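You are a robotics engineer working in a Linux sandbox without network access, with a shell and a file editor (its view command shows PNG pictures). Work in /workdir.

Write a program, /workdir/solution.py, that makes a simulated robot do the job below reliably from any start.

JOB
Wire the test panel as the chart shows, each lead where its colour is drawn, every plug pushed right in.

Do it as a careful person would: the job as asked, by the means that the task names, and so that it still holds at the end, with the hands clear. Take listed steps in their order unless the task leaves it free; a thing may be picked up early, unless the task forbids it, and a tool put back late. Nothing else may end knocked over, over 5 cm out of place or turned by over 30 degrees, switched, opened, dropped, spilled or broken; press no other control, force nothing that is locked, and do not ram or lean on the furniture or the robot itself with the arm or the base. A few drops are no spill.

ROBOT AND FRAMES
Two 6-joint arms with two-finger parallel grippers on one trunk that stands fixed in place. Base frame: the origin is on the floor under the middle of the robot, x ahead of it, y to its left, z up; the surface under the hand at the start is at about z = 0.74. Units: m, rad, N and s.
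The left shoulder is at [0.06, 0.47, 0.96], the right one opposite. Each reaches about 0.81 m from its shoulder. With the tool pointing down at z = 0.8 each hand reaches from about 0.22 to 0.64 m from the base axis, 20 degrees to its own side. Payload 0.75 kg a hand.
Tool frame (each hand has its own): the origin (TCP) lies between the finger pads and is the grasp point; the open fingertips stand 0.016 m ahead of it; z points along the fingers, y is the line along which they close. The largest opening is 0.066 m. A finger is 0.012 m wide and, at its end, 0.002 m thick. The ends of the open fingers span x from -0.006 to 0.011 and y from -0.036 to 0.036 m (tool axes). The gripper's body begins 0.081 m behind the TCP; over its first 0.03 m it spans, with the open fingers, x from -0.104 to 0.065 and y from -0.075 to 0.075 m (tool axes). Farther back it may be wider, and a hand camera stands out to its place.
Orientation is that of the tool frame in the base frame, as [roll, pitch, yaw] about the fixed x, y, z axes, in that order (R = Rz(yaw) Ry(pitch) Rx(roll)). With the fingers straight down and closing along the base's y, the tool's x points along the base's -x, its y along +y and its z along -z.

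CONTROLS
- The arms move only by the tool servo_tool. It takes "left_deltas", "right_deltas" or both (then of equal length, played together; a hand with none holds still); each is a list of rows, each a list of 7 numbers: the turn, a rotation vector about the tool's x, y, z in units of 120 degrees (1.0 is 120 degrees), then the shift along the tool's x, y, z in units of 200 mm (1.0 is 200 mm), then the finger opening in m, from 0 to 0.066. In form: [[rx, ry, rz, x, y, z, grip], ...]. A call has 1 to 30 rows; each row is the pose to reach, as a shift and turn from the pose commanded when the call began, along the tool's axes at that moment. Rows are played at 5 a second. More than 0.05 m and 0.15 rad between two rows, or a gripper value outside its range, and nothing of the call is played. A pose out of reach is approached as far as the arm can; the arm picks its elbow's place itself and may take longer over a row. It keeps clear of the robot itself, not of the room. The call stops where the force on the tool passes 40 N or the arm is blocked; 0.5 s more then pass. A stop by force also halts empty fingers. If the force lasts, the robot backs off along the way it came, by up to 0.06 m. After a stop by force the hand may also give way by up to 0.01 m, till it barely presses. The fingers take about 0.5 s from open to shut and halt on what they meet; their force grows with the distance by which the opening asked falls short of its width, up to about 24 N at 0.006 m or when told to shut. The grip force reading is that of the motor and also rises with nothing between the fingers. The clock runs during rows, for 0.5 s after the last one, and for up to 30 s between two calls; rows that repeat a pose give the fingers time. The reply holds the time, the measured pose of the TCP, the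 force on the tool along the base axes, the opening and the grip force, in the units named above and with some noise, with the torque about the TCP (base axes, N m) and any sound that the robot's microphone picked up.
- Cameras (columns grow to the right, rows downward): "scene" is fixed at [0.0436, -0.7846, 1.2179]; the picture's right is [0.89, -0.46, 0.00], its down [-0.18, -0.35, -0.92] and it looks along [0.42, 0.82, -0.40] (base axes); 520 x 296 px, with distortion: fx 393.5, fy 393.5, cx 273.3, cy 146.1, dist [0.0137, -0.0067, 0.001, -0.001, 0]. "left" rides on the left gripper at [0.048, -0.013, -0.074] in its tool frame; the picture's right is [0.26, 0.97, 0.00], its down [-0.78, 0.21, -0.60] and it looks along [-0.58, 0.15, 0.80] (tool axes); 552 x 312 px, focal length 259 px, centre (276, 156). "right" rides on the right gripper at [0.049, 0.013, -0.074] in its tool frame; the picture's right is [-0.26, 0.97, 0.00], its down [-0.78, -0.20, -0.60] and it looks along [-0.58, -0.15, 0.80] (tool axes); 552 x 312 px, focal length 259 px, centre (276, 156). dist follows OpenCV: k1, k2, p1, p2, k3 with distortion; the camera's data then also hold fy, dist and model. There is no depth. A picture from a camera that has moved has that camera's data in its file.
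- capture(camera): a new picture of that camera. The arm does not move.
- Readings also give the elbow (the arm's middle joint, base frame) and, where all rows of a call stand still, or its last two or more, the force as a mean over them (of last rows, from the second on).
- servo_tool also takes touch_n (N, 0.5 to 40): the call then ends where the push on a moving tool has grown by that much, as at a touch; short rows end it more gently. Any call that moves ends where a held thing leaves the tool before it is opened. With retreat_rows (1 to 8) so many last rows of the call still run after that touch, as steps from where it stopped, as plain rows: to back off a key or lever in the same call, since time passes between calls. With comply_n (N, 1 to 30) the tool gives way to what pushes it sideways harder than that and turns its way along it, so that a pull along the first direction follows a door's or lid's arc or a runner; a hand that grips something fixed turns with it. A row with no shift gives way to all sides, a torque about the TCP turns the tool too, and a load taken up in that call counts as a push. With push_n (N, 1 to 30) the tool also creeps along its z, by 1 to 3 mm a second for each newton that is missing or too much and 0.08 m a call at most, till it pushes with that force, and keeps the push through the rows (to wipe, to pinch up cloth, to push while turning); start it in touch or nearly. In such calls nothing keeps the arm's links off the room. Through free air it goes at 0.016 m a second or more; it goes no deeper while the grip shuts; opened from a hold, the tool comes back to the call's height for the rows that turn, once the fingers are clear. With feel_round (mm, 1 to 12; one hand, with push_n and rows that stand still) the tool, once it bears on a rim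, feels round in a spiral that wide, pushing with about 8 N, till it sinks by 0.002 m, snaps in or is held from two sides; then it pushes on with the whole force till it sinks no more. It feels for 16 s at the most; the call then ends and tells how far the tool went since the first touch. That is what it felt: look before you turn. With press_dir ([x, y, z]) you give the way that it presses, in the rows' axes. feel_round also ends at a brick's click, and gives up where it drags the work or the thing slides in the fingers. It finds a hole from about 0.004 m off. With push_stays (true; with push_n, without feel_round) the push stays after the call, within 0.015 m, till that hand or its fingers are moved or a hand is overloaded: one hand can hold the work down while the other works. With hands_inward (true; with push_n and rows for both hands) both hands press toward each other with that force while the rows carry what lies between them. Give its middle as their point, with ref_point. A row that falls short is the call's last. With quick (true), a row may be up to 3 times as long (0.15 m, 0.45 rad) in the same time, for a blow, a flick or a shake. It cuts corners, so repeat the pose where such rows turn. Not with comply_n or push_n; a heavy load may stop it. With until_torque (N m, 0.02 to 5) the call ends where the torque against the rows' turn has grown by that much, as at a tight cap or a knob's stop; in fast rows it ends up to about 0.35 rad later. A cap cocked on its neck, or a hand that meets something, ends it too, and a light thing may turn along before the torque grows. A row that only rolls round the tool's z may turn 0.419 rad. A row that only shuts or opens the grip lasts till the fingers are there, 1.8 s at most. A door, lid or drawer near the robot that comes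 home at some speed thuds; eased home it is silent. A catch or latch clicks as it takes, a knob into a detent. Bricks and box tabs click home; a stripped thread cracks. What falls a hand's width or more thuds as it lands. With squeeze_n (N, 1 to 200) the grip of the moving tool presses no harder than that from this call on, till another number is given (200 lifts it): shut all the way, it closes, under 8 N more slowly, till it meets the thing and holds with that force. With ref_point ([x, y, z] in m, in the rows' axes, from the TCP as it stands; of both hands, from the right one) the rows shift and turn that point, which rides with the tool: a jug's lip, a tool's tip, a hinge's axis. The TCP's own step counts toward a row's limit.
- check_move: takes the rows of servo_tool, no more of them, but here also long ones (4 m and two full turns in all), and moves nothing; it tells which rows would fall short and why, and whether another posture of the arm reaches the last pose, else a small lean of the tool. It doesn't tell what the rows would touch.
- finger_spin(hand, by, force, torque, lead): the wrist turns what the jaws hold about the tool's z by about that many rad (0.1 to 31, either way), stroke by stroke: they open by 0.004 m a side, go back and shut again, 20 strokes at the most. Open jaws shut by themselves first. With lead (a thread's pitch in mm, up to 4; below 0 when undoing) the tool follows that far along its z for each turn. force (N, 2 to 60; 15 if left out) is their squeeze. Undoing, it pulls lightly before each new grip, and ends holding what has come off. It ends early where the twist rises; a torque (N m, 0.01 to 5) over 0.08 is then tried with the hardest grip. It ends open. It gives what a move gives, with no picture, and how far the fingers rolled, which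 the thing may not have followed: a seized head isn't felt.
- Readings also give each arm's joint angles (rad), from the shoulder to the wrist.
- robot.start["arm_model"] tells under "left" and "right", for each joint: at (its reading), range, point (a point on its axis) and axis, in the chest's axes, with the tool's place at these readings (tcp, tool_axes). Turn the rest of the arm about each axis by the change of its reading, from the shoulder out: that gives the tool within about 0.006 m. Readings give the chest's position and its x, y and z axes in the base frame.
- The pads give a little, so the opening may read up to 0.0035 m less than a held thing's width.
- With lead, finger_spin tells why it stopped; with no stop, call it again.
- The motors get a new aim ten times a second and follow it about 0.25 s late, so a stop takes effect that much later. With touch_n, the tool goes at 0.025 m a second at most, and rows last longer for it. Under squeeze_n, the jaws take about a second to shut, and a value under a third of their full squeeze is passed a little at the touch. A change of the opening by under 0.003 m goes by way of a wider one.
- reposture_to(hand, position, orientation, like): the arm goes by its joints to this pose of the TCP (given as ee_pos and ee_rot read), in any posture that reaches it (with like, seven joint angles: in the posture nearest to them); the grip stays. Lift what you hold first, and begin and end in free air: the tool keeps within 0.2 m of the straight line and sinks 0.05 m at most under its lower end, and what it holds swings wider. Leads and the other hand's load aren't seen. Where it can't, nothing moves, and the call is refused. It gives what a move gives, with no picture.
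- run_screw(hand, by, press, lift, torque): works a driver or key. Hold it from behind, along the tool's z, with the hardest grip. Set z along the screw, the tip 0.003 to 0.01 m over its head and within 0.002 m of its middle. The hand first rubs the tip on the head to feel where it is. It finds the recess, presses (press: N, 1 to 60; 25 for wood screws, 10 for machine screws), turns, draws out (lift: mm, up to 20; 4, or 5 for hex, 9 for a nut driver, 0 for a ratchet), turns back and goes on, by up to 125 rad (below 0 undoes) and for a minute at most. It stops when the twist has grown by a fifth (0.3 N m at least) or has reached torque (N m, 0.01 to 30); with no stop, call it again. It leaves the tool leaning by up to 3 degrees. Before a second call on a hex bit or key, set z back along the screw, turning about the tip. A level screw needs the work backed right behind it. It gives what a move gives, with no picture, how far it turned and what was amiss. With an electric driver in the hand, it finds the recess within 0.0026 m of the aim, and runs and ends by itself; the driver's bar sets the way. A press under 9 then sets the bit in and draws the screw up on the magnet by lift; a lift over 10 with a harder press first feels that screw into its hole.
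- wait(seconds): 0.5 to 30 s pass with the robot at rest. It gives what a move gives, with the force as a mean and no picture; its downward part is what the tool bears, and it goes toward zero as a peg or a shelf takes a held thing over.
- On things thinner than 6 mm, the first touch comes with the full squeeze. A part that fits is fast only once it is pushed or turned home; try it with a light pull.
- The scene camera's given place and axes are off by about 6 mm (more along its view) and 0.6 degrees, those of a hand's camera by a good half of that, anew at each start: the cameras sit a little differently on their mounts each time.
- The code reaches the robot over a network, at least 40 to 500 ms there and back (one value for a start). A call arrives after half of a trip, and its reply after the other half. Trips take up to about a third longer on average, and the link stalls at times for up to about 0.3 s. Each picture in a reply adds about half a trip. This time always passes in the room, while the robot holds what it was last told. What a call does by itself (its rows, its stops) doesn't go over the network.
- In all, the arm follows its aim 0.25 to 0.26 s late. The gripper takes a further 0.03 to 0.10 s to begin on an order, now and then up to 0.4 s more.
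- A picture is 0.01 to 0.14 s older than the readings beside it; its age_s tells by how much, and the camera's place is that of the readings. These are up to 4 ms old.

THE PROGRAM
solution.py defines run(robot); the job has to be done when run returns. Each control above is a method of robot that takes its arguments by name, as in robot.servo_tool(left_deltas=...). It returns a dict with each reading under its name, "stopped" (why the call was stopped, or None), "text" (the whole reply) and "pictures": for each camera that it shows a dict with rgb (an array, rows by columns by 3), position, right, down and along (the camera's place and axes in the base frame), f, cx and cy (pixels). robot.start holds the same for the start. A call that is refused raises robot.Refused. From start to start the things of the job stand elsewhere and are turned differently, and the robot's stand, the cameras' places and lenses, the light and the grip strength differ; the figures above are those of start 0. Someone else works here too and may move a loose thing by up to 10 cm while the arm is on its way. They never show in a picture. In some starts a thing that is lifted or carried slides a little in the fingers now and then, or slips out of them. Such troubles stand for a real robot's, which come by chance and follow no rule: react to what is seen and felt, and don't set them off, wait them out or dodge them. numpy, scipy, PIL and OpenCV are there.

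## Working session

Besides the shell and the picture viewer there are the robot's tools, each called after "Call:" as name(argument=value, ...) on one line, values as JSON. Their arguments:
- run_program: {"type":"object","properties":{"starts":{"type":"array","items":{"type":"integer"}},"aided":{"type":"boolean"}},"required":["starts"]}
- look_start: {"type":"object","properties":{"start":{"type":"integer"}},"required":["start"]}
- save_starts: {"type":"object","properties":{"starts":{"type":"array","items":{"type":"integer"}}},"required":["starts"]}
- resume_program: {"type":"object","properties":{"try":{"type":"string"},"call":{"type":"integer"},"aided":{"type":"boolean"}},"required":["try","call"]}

Start 0 reads:
t: 0.0
left_ee_pos: [0.3417, 0.0854, 1.0155]
left_ee_rot: [3.13, -0.009, 3.136]
left_ft_force: [0.3, 0.0, -0.6]
left_torque: [-0.01, 0.0, -0.01]
left_width: 0.0659
left_gripper_force: 0.0
left_joint angles: [0.937, 0.433, 0.0, 1.112, 0.0, 1.613, 0.932]
left_elbow: [0.166, 0.324, 1.2094]
right_ee_pos: [0.2597, -0.126, 1.0767]
right_ee_rot: [-3.13, -0.007, -3.14]
right_ft_force: [-0.1, -0.3, -0.7]
right_torque: [0.01, 0.02, -0.03]
right_width: 0.066
right_gripper_force: 0.0
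right_joint angles: [1.045, 0.143, 0.0, 1.333, 0.0, 1.679, 1.042]
right_elbow: [0.1107, -0.3825, 1.2468]
chest position: [-0.0001, -0.0001, 0.9601]
chest axes: [[1.0, 0.0, 0.0], [0.0, 1.0, 0.0], [0.0, 0.0, 1.0]]
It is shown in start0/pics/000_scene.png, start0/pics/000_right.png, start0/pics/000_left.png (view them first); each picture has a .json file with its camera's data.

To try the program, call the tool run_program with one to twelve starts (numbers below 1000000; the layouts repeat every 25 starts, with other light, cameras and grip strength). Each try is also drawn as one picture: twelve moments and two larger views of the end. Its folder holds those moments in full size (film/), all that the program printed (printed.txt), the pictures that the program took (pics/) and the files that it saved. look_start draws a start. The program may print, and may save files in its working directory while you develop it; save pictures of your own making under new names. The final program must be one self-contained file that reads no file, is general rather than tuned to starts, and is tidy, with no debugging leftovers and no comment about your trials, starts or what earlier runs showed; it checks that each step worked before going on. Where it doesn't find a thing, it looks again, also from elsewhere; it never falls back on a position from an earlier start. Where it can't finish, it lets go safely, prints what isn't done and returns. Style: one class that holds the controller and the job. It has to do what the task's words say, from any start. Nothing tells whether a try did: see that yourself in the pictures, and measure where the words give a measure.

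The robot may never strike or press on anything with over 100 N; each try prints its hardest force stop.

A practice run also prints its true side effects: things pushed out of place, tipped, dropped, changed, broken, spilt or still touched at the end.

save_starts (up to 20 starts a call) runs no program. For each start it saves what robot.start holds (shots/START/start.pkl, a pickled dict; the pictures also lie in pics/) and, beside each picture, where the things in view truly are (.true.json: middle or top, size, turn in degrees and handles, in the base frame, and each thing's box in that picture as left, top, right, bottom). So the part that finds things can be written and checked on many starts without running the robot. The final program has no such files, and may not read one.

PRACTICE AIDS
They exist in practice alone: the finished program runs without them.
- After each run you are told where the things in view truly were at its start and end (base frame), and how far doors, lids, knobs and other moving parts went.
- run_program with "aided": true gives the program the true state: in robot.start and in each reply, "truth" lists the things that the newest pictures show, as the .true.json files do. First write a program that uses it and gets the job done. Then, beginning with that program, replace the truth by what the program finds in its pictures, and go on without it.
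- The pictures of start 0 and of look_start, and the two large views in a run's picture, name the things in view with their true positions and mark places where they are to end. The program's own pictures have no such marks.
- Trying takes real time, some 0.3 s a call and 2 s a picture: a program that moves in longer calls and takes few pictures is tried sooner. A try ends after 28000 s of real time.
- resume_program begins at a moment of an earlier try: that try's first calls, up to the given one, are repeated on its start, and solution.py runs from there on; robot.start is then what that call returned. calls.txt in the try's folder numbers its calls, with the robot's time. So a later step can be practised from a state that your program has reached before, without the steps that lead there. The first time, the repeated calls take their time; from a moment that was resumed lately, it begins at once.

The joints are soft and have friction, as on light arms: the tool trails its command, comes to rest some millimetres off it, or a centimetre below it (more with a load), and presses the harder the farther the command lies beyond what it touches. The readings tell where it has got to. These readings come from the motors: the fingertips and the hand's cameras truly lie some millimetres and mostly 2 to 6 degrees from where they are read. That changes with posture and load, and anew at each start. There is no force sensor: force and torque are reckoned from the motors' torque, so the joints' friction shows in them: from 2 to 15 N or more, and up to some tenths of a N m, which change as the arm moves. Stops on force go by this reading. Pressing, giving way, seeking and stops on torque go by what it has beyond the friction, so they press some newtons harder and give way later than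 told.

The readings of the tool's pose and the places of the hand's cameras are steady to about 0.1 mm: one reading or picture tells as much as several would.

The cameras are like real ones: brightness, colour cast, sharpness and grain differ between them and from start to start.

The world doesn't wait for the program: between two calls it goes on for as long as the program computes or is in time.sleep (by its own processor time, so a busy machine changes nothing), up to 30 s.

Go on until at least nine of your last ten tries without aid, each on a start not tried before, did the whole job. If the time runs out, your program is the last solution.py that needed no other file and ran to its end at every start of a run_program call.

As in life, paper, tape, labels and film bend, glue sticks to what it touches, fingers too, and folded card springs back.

```bash
cd /workdir; ls -laR . | head -50; cat start0/pics/*.json
```

```text
.:
total 16
drwxr-xr-x  4 agent agent 4096 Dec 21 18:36 .
drwxr-xr-x 22 root  root  4096 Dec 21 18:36 ..
drwxr-xr-x  2 agent agent 4096 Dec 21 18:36 pics
drwxr-xr-x  3 agent agent 4096 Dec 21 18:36 start0

./pics:
total 8
drwxr-xr-x 2 agent agent 4096 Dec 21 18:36 .
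drwxr-xr-x 4 agent agent 4096 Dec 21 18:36 ..

./start0:
total 12
drwxr-xr-x 3 agent agent 4096 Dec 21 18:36 .
drwxr-xr-x 4 agent agent 4096 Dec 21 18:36 ..
drwxr-xr-x 2 agent agent 4096 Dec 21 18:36 pics

./start0/pics:
total 764
drwxr-xr-x 2 agent agent   4096 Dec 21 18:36 .
drwxr-xr-x 3 agent agent   4096 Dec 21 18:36 ..
-rw-r--r-- 1 agent agent    198 Jan  1  1970 000_left.json
-rw-r--r-- 1 agent agent 269109 Jan  1  1970 000_left.png
-rw-r--r-- 1 agent agent    200 Jan  1  1970 000_right.json
-rw-r--r-- 1 agent agent 240987 Jan  1  1970 000_right.png
-rw-r--r-- 1 agent agent    275 Jan  1  1970 000_scene.json
-rw-r--r-- 1 agent agent 247719 Jan  1  1970 000_scene.png
{"position": [0.2935, 0.0719, 1.0896], "right": [-0.2502, 0.9681, 0.0143], "down": [0.7829, 0.1936, 0.5912], "along": [0.5696, 0.1592, -0.8064], "f": 258.6, "cx": 276.0, "cy": 156.0, "age_s": 0.033}{"position": [0.2121, -0.1121, 1.1513], "right": [0.2542, 0.9671, -0.014], "down": [0.7804, -0.1966, 0.5935], "along": [0.5712, -0.1617, -0.8047], "f": 258.6, "cx": 276.0, "cy": 156.0, "age_s": 0.042}{"position": [0.0436, -0.7846, 1.2179], "right": [0.8883, -0.4593, 0.0], "down": [-0.1822, -0.3522, -0.918], "along": [0.4217, 0.8154, -0.3965], "f": 393.5, "cx": 273.3, "cy": 146.1, "fy": 393.5, "dist": [0.0137, -0.0067, 0.001, -0.001, 0], "model": "radial", "age_s": 0.108}
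```

View /workdir/start0/pics/000_scene.png

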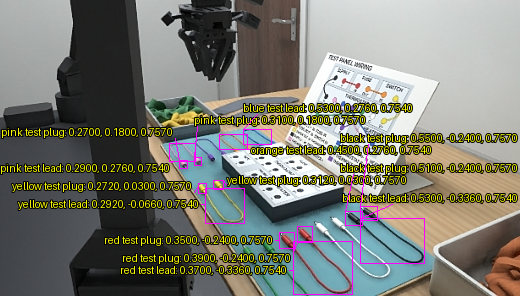

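View /workdir/start0/pics/000_right.png

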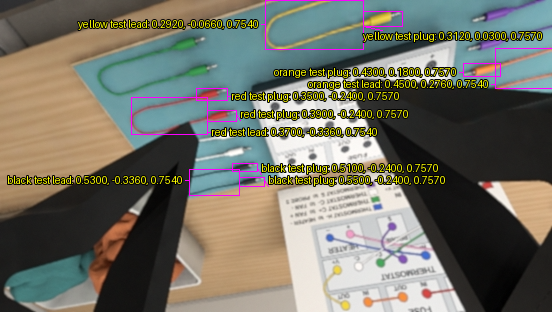

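View /workdir/start0/pics/000_left.png

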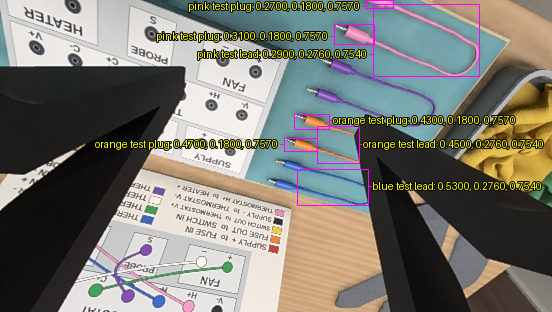

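Call:
save_starts(starts=[0,1,2,3,4,5,6,7,8,9,10,11,12,13,14,15,16,17,18,19])

```text
shots/0: start.pkl, pics/000_scene.true.json, pics/000_right.true.json, pics/000_left.true.json
shots/1: start.pkl, pics/000_scene.true.json, pics/000_right.true.json, pics/000_left.true.json
shots/2: start.pkl, pics/000_scene.true.json, pics/000_right.true.json, pics/000_left.true.json
shots/3: start.pkl, pics/000_scene.true.json, pics/000_right.true.json, pics/000_left.true.json
shots/4: start.pkl, pics/000_scene.true.json, pics/000_right.true.json, pics/000_left.true.json
shots/5: start.pkl, pics/000_scene.true.json, pics/000_right.true.json, pics/000_left.true.json
shots/6: start.pkl, pics/000_scene.true.json, pics/000_right.true.json, pics/000_left.true.json
shots/7: start.pkl, pics/000_scene.true.json, pics/000_right.true.json, pics/000_left.true.json
shots/8: start.pkl, pics/000_scene.true.json, pics/000_right.true.json, pics/000_left.true.json
shots/9: start.pkl, pics/000_scene.true.json, pics/000_right.true.json, pics/000_left.true.json
shots/10: start.pkl, pics/000_scene.true.json, pics/000_right.true.json, pics/000_left.true.json
shots/11: start.pkl, pics/000_scene.true.json, pics/000_right.true.json, pics/000_left.true.json
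shots/12: start.pkl, pics/000_scene.true.json, pics/000_right.true.json, pics/000_left.true.json
shots/13: start.pkl, pics/000_scene.true.json, pics/000_right.true.json, pics/000_left.true.json
shots/14: start.pkl, pics/000_scene.true.json, pics/000_right.true.json, pics/000_left.true.json
shots/15: start.pkl, pics/000_scene.true.json, pics/000_right.true.json, pics/000_left.true.json
shots/16: start.pkl, pics/000_scene.true.json, pics/000_right.true.json, pics/000_left.true.json
shots/17: start.pkl, pics/000_scene.true.json, pics/000_right.true.json, pics/000_left.true.json
shots/18: start.pkl, pics/000_scene.true.json, pics/000_right.true.json, pics/000_left.true.json
shots/19: start.pkl, pics/000_scene.true.json, pics/000_right.true.json, pics/000_left.true.json
```

```bash
cd /workdir; nproc; free -g; python3 -V; python3 -c "
import numpy, scipy, cv2, PIL; print(numpy.__version__, scipy.__version__, cv2.__version__, PIL.__version__)"; pip list 2>/dev/null | head -50
```

```text
2
               total        used        free      shared  buff/cache   available
Mem:               3           0           3           0           0           3
Swap:              0           0           0
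Python 3.13.15
2.3.5 1.16.1 4.12.0 12.3.0
```

```bash
cd /workdir; ls shots/0 shots/0/pics; for c in scene left right; do cat shots/0/pics/000_$c.true.json; echo; done; python3 -c "
import pickle
d=pickle.load(open('shots/0/start.pkl','rb'))
for k,v in d.items():
    if k=='pictures':
        for c,p in v.items(): print(c,{a:(b if a!='rgb' else b.shape) for a,b in p.items()})
    else: print(k,repr(v))
"
```

```text
shots/0:
pics
start.pkl

shots/0/pics:
000_left.json
000_left.png
000_left.true.json
000_right.json
000_right.png
000_right.true.json
000_scene.json
000_scene.png
000_scene.true.json
{"time_s": 0.0, "things": [{"name": "red test lead", "centre": [0.37, -0.336, 0.754], "corners": [[0.35, -0.264, 0.757], [0.353, -0.389, 0.753], [0.385, -0.392, 0.753], [0.39, -0.264, 0.757]], "top_z": 0.757, "box": [293, 241, 352, 294]}, {"name": "red test plug", "centre": [0.35, -0.24, 0.757], "size": [0.012, 0.012, 0.052], "yaw": -97.0, "tilt": 90, "foot_top_z": [0.751, 0.763], "box": [279, 232, 294, 248]}, {"name": "red test plug", "centre": [0.39, -0.24, 0.757], "size": [0.012, 0.012, 0.052], "yaw": -86.0, "tilt": 90, "foot_top_z": [0.751, 0.763], "box": [297, 226, 312, 242]}, {"name": "orange test lead", "centre": [0.45, 0.276, 0.754], "corners": [[0.434, 0.334, 0.753], [0.43, 0.204, 0.757], [0.47, 0.204, 0.757], [0.464, 0.331, 0.753]], "top_z": 0.757, "box": [219, 134, 247, 149]}, {"name": "orange test plug", "centre": [0.43, 0.18, 0.757], "size": [0.012, 0.012, 0.052], "yaw": -96.0, "tilt": 90, "foot_top_z": [0.751, 0.763]}, {"name": "orange test plug", "centre": [0.47, 0.18, 0.757], "size": [0.012, 0.012, 0.052], "yaw": -84.0, "tilt": 90, "foot_top_z": [0.751, 0.763]}, {"name": "yellow test lead", "centre": [0.292, -0.066, 0.754], "corners": [[0.272, 0.006, 0.757], [0.28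, -0.125, 0.753], [0.309, -0.124, 0.753], [0.312, 0.006, 0.757]], "top_z": 0.757, "box": [205, 188, 244, 223]}, {"name": "yellow test plug", "centre": [0.272, 0.03, 0.757], "size": [0.012, 0.012, 0.052], "yaw": -72.0, "tilt": 90, "foot_top_z": [0.751, 0.763], "box": [198, 183, 206, 193]}, {"name": "yellow test plug", "centre": [0.312, 0.03, 0.757], "size": [0.012, 0.012, 0.052], "yaw": -106.0, "tilt": 90, "foot_top_z": [0.751, 0.763], "box": [213, 180, 223, 189]}, {"name": "black test lead", "centre": [0.53, -0.336, 0.754], "corners": [[0.51, -0.264, 0.757], [0.517, -0.396, 0.753], [0.547, -0.394, 0.753], [0.55, -0.264, 0.757]], "top_z": 0.757, "box": [360, 218, 424, 263]}, {"name": "black test plug", "centre": [0.51, -0.24, 0.757], "size": [0.012, 0.012, 0.052], "yaw": -106.0, "tilt": 90, "foot_top_z": [0.751, 0.763], "box": [345, 211, 362, 225]}, {"name": "black test plug", "centre": [0.55, -0.24, 0.757], "size": [0.012, 0.012, 0.052], "yaw": -57.0, "tilt": 90, "foot_top_z": [0.751, 0.763], "box": [360, 206, 377, 220]}, {"name": "pink test lead", "centre": [0.29, 0.276, 0.754], "corners": [[0.276, 0.337, 0.753], [0.27, 0.204, 0.757], [0.31, 0.204, 0.757], [0.303, 0.337, 0.753]], "top_z": 0.757, "box": [169, 143, 195, 161]}, {"name": "pink test plug", "centre": [0.27, 0.18, 0.757], "size": [0.012, 0.012, 0.052], "yaw": -116.0, "tilt": 90, "foot_top_z": [0.751, 0.763], "box": [179, 160, 187, 168]}, {"name": "pink test plug", "centre": [0.31, 0.18, 0.757], "size": [0.012, 0.012, 0.052], "yaw": -57.0, "tilt": 90, "foot_top_z": [0.751, 0.763], "box": [194, 157, 201, 165]}, {"name": "blue test lead", "centre": [0.53, 0.276, 0.754], "corners": [[0.516, 0.337, 0.753], [0.51, 0.204, 0.757], [0.55, 0.204, 0.757], [0.543, 0.337, 0.753]], "top_z": 0.757, "box": [243, 129, 271, 144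]}]}
{"time_s": 0.0, "things": [{"name": "red test lead", "centre": [0.37, -0.336, 0.754], "corners": [[0.35, -0.264, 0.757], [0.353, -0.389, 0.753], [0.385, -0.392, 0.753], [0.39, -0.264, 0.757]], "top_z": 0.757}, {"name": "red test plug", "centre": [0.35, -0.24, 0.757], "size": [0.012, 0.012, 0.052], "yaw": -97.0, "tilt": 90, "foot_top_z": [0.751, 0.763]}, {"name": "red test plug", "centre": [0.39, -0.24, 0.757], "size": [0.012, 0.012, 0.052], "yaw": -86.0, "tilt": 90, "foot_top_z": [0.751, 0.763]}, {"name": "orange test lead", "centre": [0.45, 0.276, 0.754], "corners": [[0.434, 0.334, 0.753], [0.43, 0.204, 0.757], [0.47, 0.204, 0.757], [0.464, 0.331, 0.753]], "top_z": 0.757, "box": [317, 126, 359, 163]}, {"name": "orange test plug", "centre": [0.43, 0.18, 0.757], "size": [0.012, 0.012, 0.052], "yaw": -96.0, "tilt": 90, "foot_top_z": [0.751, 0.763], "box": [294, 114, 329, 129]}, {"name": "orange test plug", "centre": [0.47, 0.18, 0.757], "size": [0.012, 0.012, 0.052], "yaw": -84.0, "tilt": 90, "foot_top_z": [0.751, 0.763], "box": [284, 138, 317, 151]}, {"name": "yellow test lead", "centre": [0.292, -0.066, 0.754], "corners": [[0.272, 0.006, 0.757], [0.28, -0.125, 0.753], [0.309, -0.124, 0.753], [0.312, 0.006, 0.757]], "top_z": 0.757}, {"name": "yellow test plug", "centre": [0.272, 0.03, 0.757], "size": [0.012, 0.012, 0.052], "yaw": -72.0, "tilt": 90, "foot_top_z": [0.751, 0.763]}, {"name": "yellow test plug", "centre": [0.312, 0.03, 0.757], "size": [0.012, 0.012, 0.052], "yaw": -106.0, "tilt": 90, "foot_top_z": [0.751, 0.763]}, {"name": "black test lead", "centre": [0.53, -0.336, 0.754], "corners": [[0.51, -0.264, 0.757], [0.517, -0.396, 0.753], [0.547, -0.394, 0.753], [0.55, -0.264, 0.757]], "top_z": 0.757}, {"name": "black test plug", "centre": [0.51, -0.24, 0.757],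 "size": [0.012, 0.012, 0.052], "yaw": -106.0, "tilt": 90, "foot_top_z": [0.751, 0.763]}, {"name": "black test plug", "centre": [0.55, -0.24, 0.757], "size": [0.012, 0.012, 0.052], "yaw": -57.0, "tilt": 90, "foot_top_z": [0.751, 0.763]}, {"name": "pink test lead", "centre": [0.29, 0.276, 0.754], "corners": [[0.276, 0.337, 0.753], [0.27, 0.204, 0.757], [0.31, 0.204, 0.757], [0.303, 0.337, 0.753]], "top_z": 0.757, "box": [373, 4, 479, 76]}, {"name": "pink test plug", "centre": [0.27, 0.18, 0.757], "size": [0.012, 0.012, 0.052], "yaw": -116.0, "tilt": 90, "foot_top_z": [0.751, 0.763], "box": [366, 0, 393, 8]}, {"name": "pink test plug", "centre": [0.31, 0.18, 0.757], "size": [0.012, 0.012, 0.052], "yaw": -57.0, "tilt": 90, "foot_top_z": [0.751, 0.763], "box": [334, 24, 374, 44]}, {"name": "blue test lead", "centre": [0.53, 0.276, 0.754], "corners": [[0.516, 0.337, 0.753], [0.51, 0.204, 0.757], [0.55, 0.204, 0.757], [0.543, 0.337, 0.753]], "top_z": 0.757, "box": [297, 169, 368, 205]}]}
{"time_s": 0.0, "things": [{"name": "red test lead", "centre": [0.37, -0.336, 0.754], "corners": [[0.35, -0.264, 0.757], [0.353, -0.389, 0.753], [0.385, -0.392, 0.753], [0.39, -0.264, 0.757]], "top_z": 0.757, "box": [131, 97, 207, 134]}, {"name": "red test plug", "centre": [0.35, -0.24, 0.757], "size": [0.012, 0.012, 0.052], "yaw": -97.0, "tilt": 90, "foot_top_z": [0.751, 0.763], "box": [196, 88, 227, 100]}, {"name": "red test plug", "centre": [0.39, -0.24, 0.757], "size": [0.012, 0.012, 0.052], "yaw": -86.0, "tilt": 90, "foot_top_z": [0.751, 0.763], "box": [207, 110, 236, 121]}, {"name": "orange test lead", "centre": [0.45, 0.276, 0.754], "corners": [[0.434, 0.334, 0.753], [0.43, 0.204, 0.757], [0.47, 0.204, 0.757], [0.464, 0.331, 0.753]], "top_z": 0.757, "box": [495, 48, 552, 88]}, {"name":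 "orange test plug", "centre": [0.43, 0.18, 0.757], "size": [0.012, 0.012, 0.052], "yaw": -96.0, "tilt": 90, "foot_top_z": [0.751, 0.763], "box": [463, 63, 500, 76]}, {"name": "orange test plug", "centre": [0.47, 0.18, 0.757], "size": [0.012, 0.012, 0.052], "yaw": -84.0, "tilt": 90, "foot_top_z": [0.751, 0.763]}, {"name": "yellow test lead", "centre": [0.292, -0.066, 0.754], "corners": [[0.272, 0.006, 0.757], [0.28, -0.125, 0.753], [0.309, -0.124, 0.753], [0.312, 0.006, 0.757]], "top_z": 0.757, "box": [265, 0, 363, 49]}, {"name": "yellow test plug", "centre": [0.272, 0.03, 0.757], "size": [0.012, 0.012, 0.052], "yaw": -72.0, "tilt": 90, "foot_top_z": [0.751, 0.763]}, {"name": "yellow test plug", "centre": [0.312, 0.03, 0.757], "size": [0.012, 0.012, 0.052], "yaw": -106.0, "tilt": 90, "foot_top_z": [0.751, 0.763], "box": [363, 11, 402, 26]}, {"name": "black test lead", "centre": [0.53, -0.336, 0.754], "corners": [[0.51, -0.264, 0.757], [0.517, -0.396, 0.753], [0.547, -0.394, 0.753], [0.55, -0.264, 0.757]], "top_z": 0.757, "box": [189, 169, 239, 195]}, {"name": "black test plug", "centre": [0.51, -0.24, 0.757], "size": [0.012, 0.012, 0.052], "yaw": -106.0, "tilt": 90, "foot_top_z": [0.751, 0.763], "box": [232, 163, 257, 171]}, {"name": "black test plug", "centre": [0.55, -0.24, 0.757], "size": [0.012, 0.012, 0.052], "yaw": -57.0, "tilt": 90, "foot_top_z": [0.751, 0.763], "box": [239, 177, 264, 186]}, {"name": "pink test lead", "centre": [0.29, 0.276, 0.754], "corners": [[0.276, 0.337, 0.753], [0.27, 0.204, 0.757], [0.31, 0.204, 0.757], [0.303, 0.337, 0.753]], "top_z": 0.757}, {"name": "pink test plug", "centre": [0.27, 0.18, 0.757], "size": [0.012, 0.012, 0.052], "yaw": -116.0, "tilt": 90, "foot_top_z": [0.751, 0.763]}, {"name": "pink test plug", "centre": [0.31, 0.18, 0.757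], "size": [0.012, 0.012, 0.052], "yaw": -57.0, "tilt": 90, "foot_top_z": [0.751, 0.763]}, {"name": "blue test lead", "centre": [0.53, 0.276, 0.754], "corners": [[0.516, 0.337, 0.753], [0.51, 0.204, 0.757], [0.55, 0.204, 0.757], [0.543, 0.337, 0.753]], "top_z": 0.757}]}
stopped None
text 't: 0.0\nleft_ee_pos: [0.3417, 0.0854, 1.0155]\nleft_ee_rot: [3.13, -0.009, 3.136]\nleft_ft_force: [0.3, 0.0, -0.6]\nleft_torque: [-0.01, 0.0, -0.01]\nleft_width: 0.0659\nleft_gripper_force: 0.0\nleft_joint angles: [0.937, 0.433, 0.0, 1.112, 0.0, 1.613, 0.932]\nleft_elbow: [0.166, 0.324, 1.2094]\nright_ee_pos: [0.2597, -0.126, 1.0767]\nright_ee_rot: [-3.13, -0.007, -3.14]\nright_ft_force: [-0.1, -0.3, -0.7]\nright_torque: [0.01, 0.02, -0.03]\nright_width: 0.066\nright_gripper_force: 0.0\nright_joint angles: [1.045, 0.143, 0.0, 1.333, 0.0, 1.679, 1.042]\nright_elbow: [0.1107, -0.3825, 1.2468]\nchest position: [-0.0001, -0.0001, 0.9601]\nchest axes: [[1.0, 0.0, 0.0], [0.0, 1.0, 0.0], [0.0, 0.0, 1.0]]'
t 0.0
left_ee_pos [0.3417, 0.0854, 1.0155]
left_ee_rot [3.13, -0.009, 3.136]
left_ft_force [0.3, 0.0, -0.6]
left_torque [-0.01, 0.0, -0.01]
left_width 0.0659
left_gripper_force 0.0
left_joint angles [0.937, 0.433, 0.0, 1.112, 0.0, 1.613, 0.932]
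left_elbow [0.166, 0.324, 1.2094]
right_ee_pos [0.2597, -0.126, 1.0767]
right_ee_rot [-3.13, -0.007, -3.14]
right_ft_force [-0.1, -0.3, -0.7]
right_torque [0.01, 0.02, -0.03]
right_width 0.066
right_gripper_force 0.0
right_joint angles [1.045, 0.143, 0.0, 1.333, 0.0, 1.679, 1.042]
right_elbow [0.1107, -0.3825, 1.2468]
chest position [-0.0001, -0.0001, 0.9601]
chest axes [[1.0, 0.0, 0.0], [0.0, 1.0, 0.0], [0.0, 0.0, 1.0]]
scene {'position': array([ 0.0436, -0.7846,  1.2179]), 'right': array([ 0.8883, -0.4593,  0.    ]), 'down': array([-0.1822, -0.3522, -0.918 ]), 'along': array([ 0.4217,  0.8154, -0.3965]), 'f': 393.5, 'cx': 273.3, 'cy': 146.1, 'fy': 393.5, 'dist': array([ 0.0137, -0.0067,  0.001 , -0.001 ,  0.    ]), 'model': 'radial', 'age_s': 0.108, 'rgb': (296, 520, 3)}
right {'position': array([ 0.2121, -0.1121,  1.1513]), 'right': array([ 0.2542,  0.9671, -0.014 ]), 'down': array([ 0.7804, -0.1966,  0.5935]), 'along': array([ 0.5712, -0.1617, -0.8047]), 'f': 258.6, 'cx': 276.0, 'cy': 156.0, 'age_s': 0.042, 'rgb': (312, 552, 3)}
left {'position': array([0.2935, 0.0719, 1.0896]), 'right': array([-0.2502,  0.9681,  0.0143]), 'down': array([0.7829, 0.1936, 0.5912]), 'along': array([ 0.5696,  0.1592, -0.8064]), 'f': 258.6, 'cx': 276.0, 'cy': 156.0, 'age_s': 0.033, 'rgb': (312, 552, 3)}
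arm_model {'left': {'at': [0.93794, 0.43302, 0.0, 1.11143, 0.00087, 1.61268, 0.93183], 'range': [[-3.05433, 3.05433], [-1.81514, 1.22173], [0.0, 0.0], [0.03491, 3.10669], [-3.05433, 3.05433], [-1.8326, 2.19911], [-3.05433, 3.05433]], 'point': [[0.06, 0.47, -0.048], [0.06, 0.47, 0.0], [0.06, 0.47, 0.0], [0.1664, 0.3249, 0.2473], [0.2847, 0.1637, 0.2526], [0.3438, 0.0831, 0.2552], [0.3428, 0.0844, 0.1505]], 'axis': [[0.0, 0.0, -1.0], [0.8063, 0.5915, 0.0], [0.0, 0.0, 0.0], [0.8063, 0.5915, 0.0], [-0.5913, 0.806, -0.0263], [0.8063, 0.5915, -0.0008], [0.0099, -0.0121, 0.9999]], 'slides': [False, False, False, False, False, False, False], 'tcp': [0.3419, 0.0855, 0.0555], 'tool_axes': [[-0.9999, 0.0052, 0.0092], [0.0053, 0.9999, 0.012], [-0.0091, 0.0121, -0.9999]]}, 'right': {'at': [1.04475, 0.14382, 0.0, 1.33326, 0.0, 1.67918, 1.04126], 'range': [[-3.05433, 3.05433], [-1.81514, 1.22173], [0.0, 0.0], [0.03491, 3.10669], [-3.05433, 3.05433], [-1.8326, 2.19911], [-3.05433, 3.05433]], 'point': [[0.06, -0.47, -0.0481], [0.06, -0.47, 0.0], [0.06, -0.47, 0.0], [0.1112, -0.3818, 0.2884], [0.2112, -0.2096, 0.3071], [0.2612, -0.1235, 0.3164], [0.2604, -0.1249, 0.2117]], 'axis': [[0.0, 0.0, 1.0], [-0.8648, 0.5022, 0.0], [0.0, 0.0, 0.0], [-0.8648, 0.5022, 0.0], [0.5, 0.861, 0.0935], [-0.8648, 0.5022, -0.0001], [-0.0073, -0.0127, -0.9999]], 'slides': [False, False, False, False, False, False, False], 'tcp': [0.2598, -0.1261, 0.1167], 'tool_axes': [[-1.0, -0.0026, 0.0066], [-0.0026, 0.9999, -0.0127], [-0.0065, -0.0127, -0.9999]]}}
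```

```bash
cd /workdir; mkdir -p v; cat > mont.py <<'E'
import sys, cv2, numpy as np
def mont(files, out, cols=2, scale=1.0, interp=cv2.INTER_CUBIC):
    ims=[cv2.imread(f) if isinstance(f,str) else f for f in files]
    ims=[cv2.resize(i,None,fx=scale,fy=scale,interpolation=interp) for i in ims]
    h=max(i.shape[0] for i in ims); w=max(i.shape[1] for i in ims)
    rows=(len(ims)+cols-1)//cols
    M=np.zeros((rows*h,cols*w,3),np.uint8)
    for k,i in enumerate(ims):
        M[k//cols*h:k//cols*h+i.shape[0],k%cols*w:k%cols*w+i.shape[1]]=i
    cv2.imwrite(out,M)
if __name__=='__main__':
    mont(sys.argv[4:],sys.argv[1],int(sys.argv[2]),float(sys.argv[3]))
E
python3 mont.py v/a.png 1 3 shots/0/pics/000_scene.png
python3 mont.py v/b.png 1 2.5 shots/0/pics/000_left.png shots/0/pics/000_right.png
python3 mont.py v/c.png 3 1 shots/{1,2,3,4,5,6,7,8,9,10,11,12}/pics/000_scene.png
```

```text
(no output)
```

View /workdir/v/a.png

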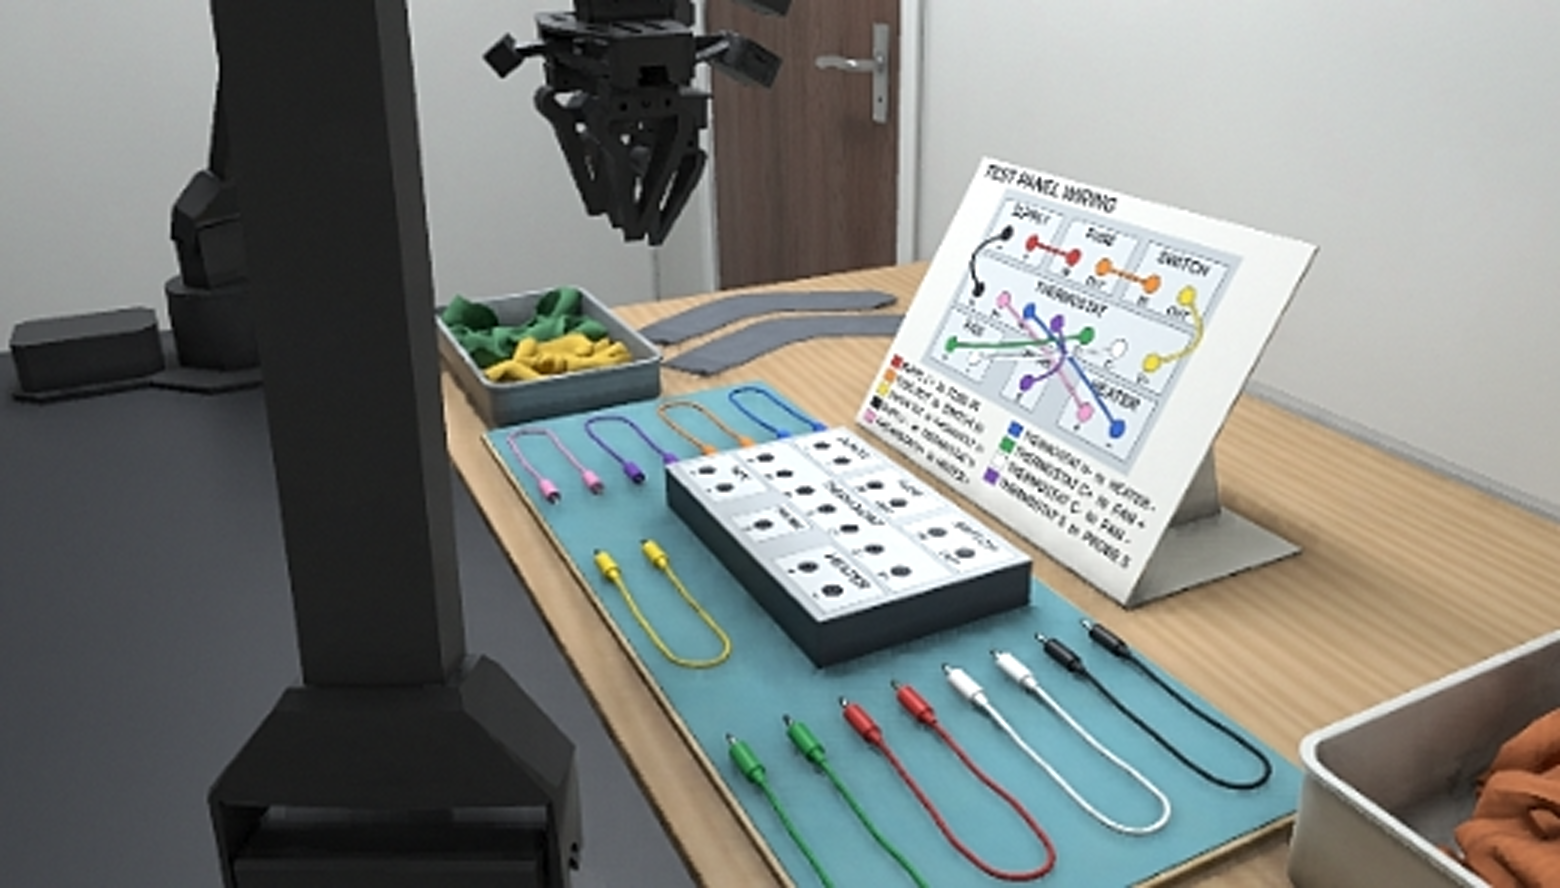

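View /workdir/v/b.png

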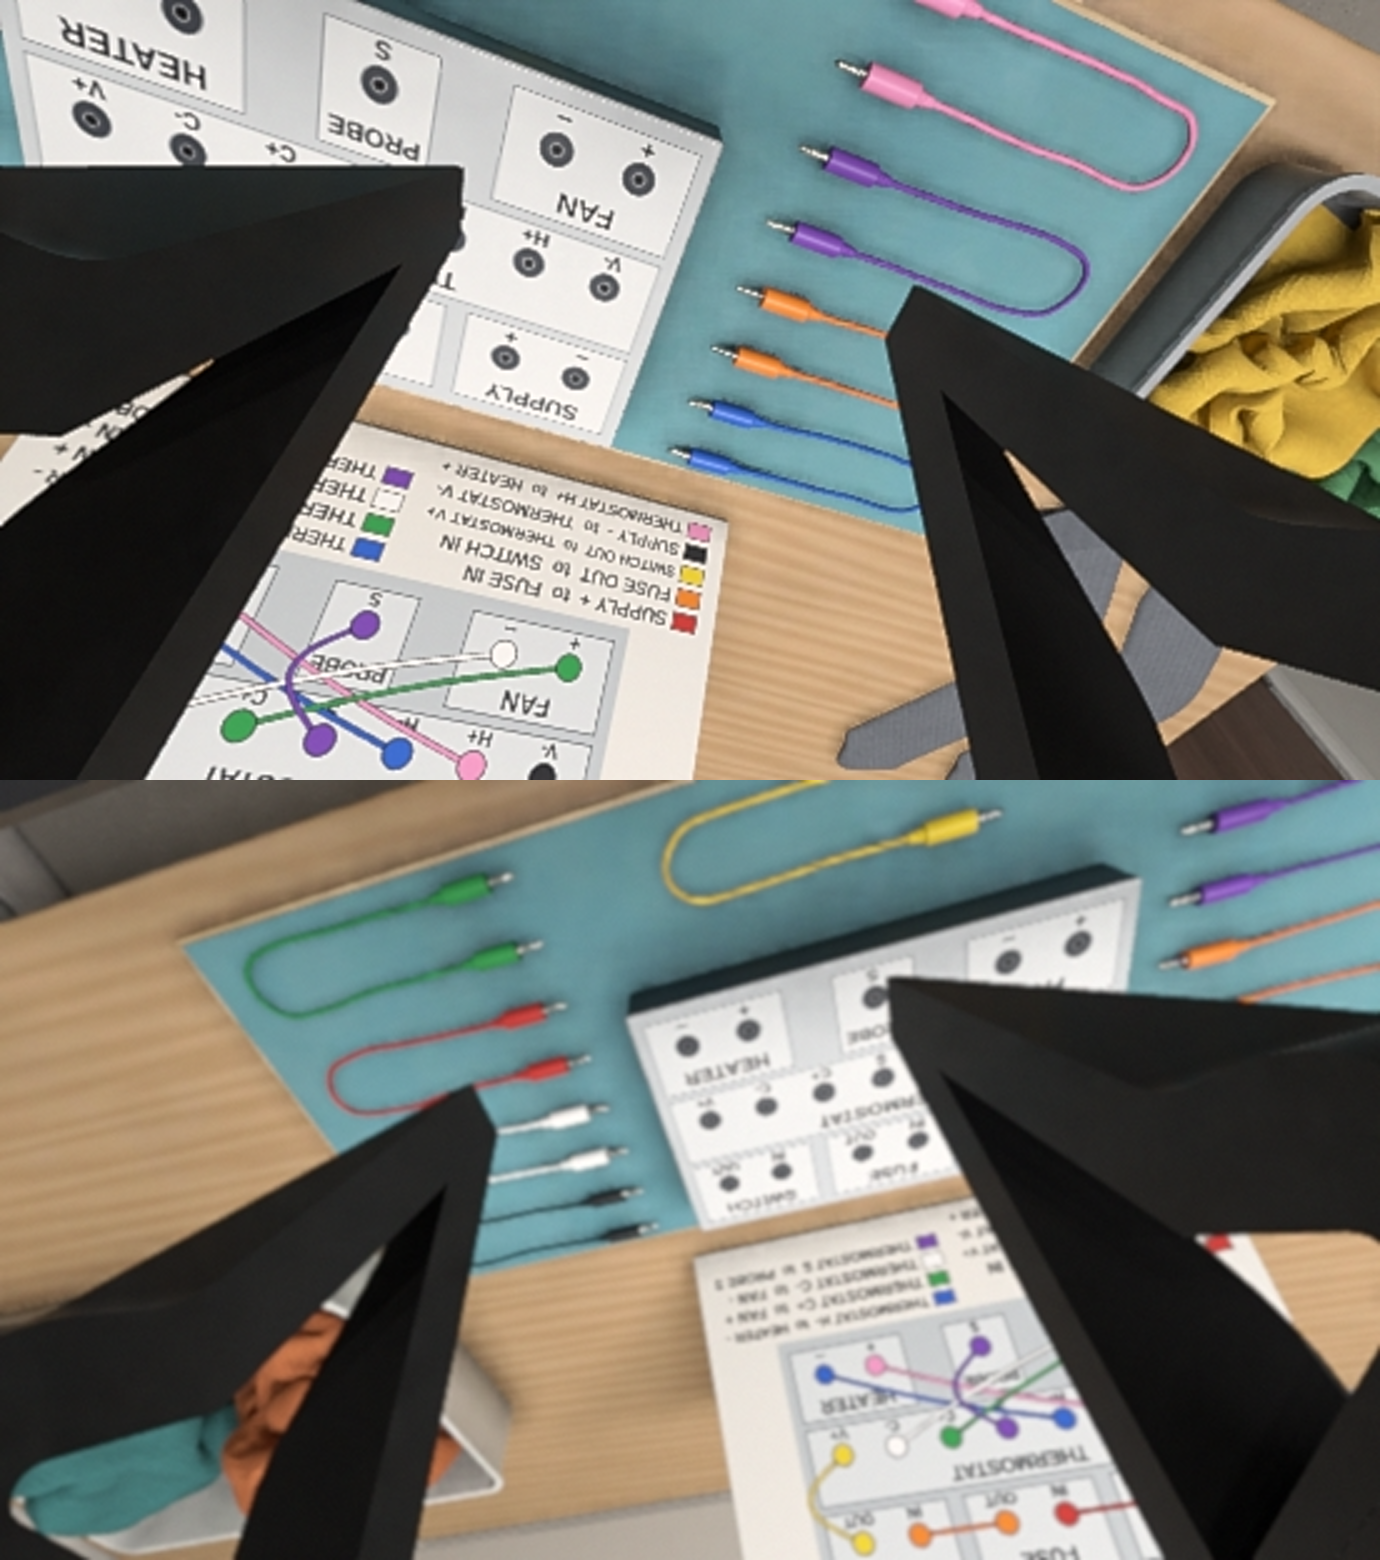

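View /workdir/v/c.png

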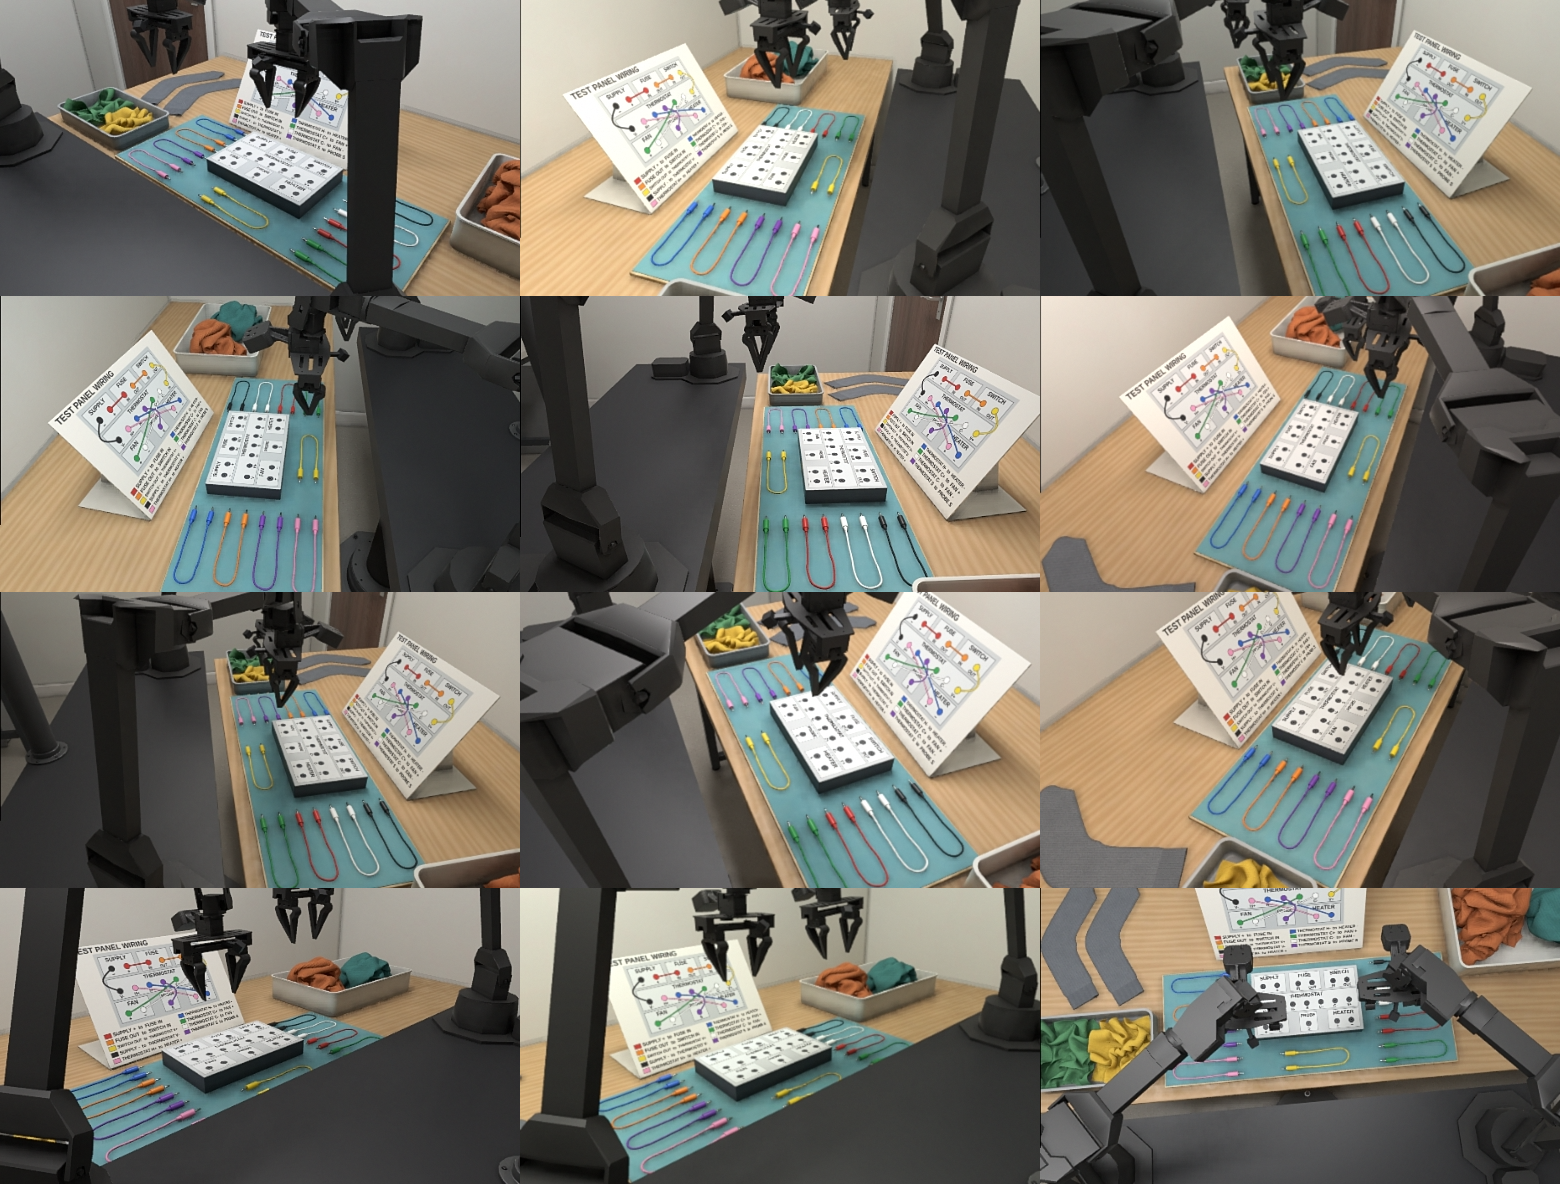

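Call:
save_starts(starts=[20,21,22,23,24,25,26,27,50,51])

```text
shots/20: start.pkl, pics/000_scene.true.json, pics/000_right.true.json, pics/000_left.true.json
shots/21: start.pkl, pics/000_scene.true.json, pics/000_right.true.json, pics/000_left.true.json
shots/22: start.pkl, pics/000_scene.true.json, pics/000_right.true.json, pics/000_left.true.json
shots/23: start.pkl, pics/000_scene.true.json, pics/000_right.true.json, pics/000_left.true.json
shots/24: start.pkl, pics/000_scene.true.json, pics/000_right.true.json, pics/000_left.true.json
shots/25: start.pkl, pics/000_scene.true.json, pics/000_right.true.json, pics/000_left.true.json
shots/26: start.pkl, pics/000_scene.true.json, pics/000_right.true.json, pics/000_left.true.json
shots/27: start.pkl, pics/000_scene.true.json, pics/000_right.true.json, pics/000_left.true.json
shots/50: start.pkl, pics/000_scene.true.json, pics/000_right.true.json, pics/000_left.true.json
shots/51: start.pkl, pics/000_scene.true.json, pics/000_right.true.json, pics/000_left.true.json
```

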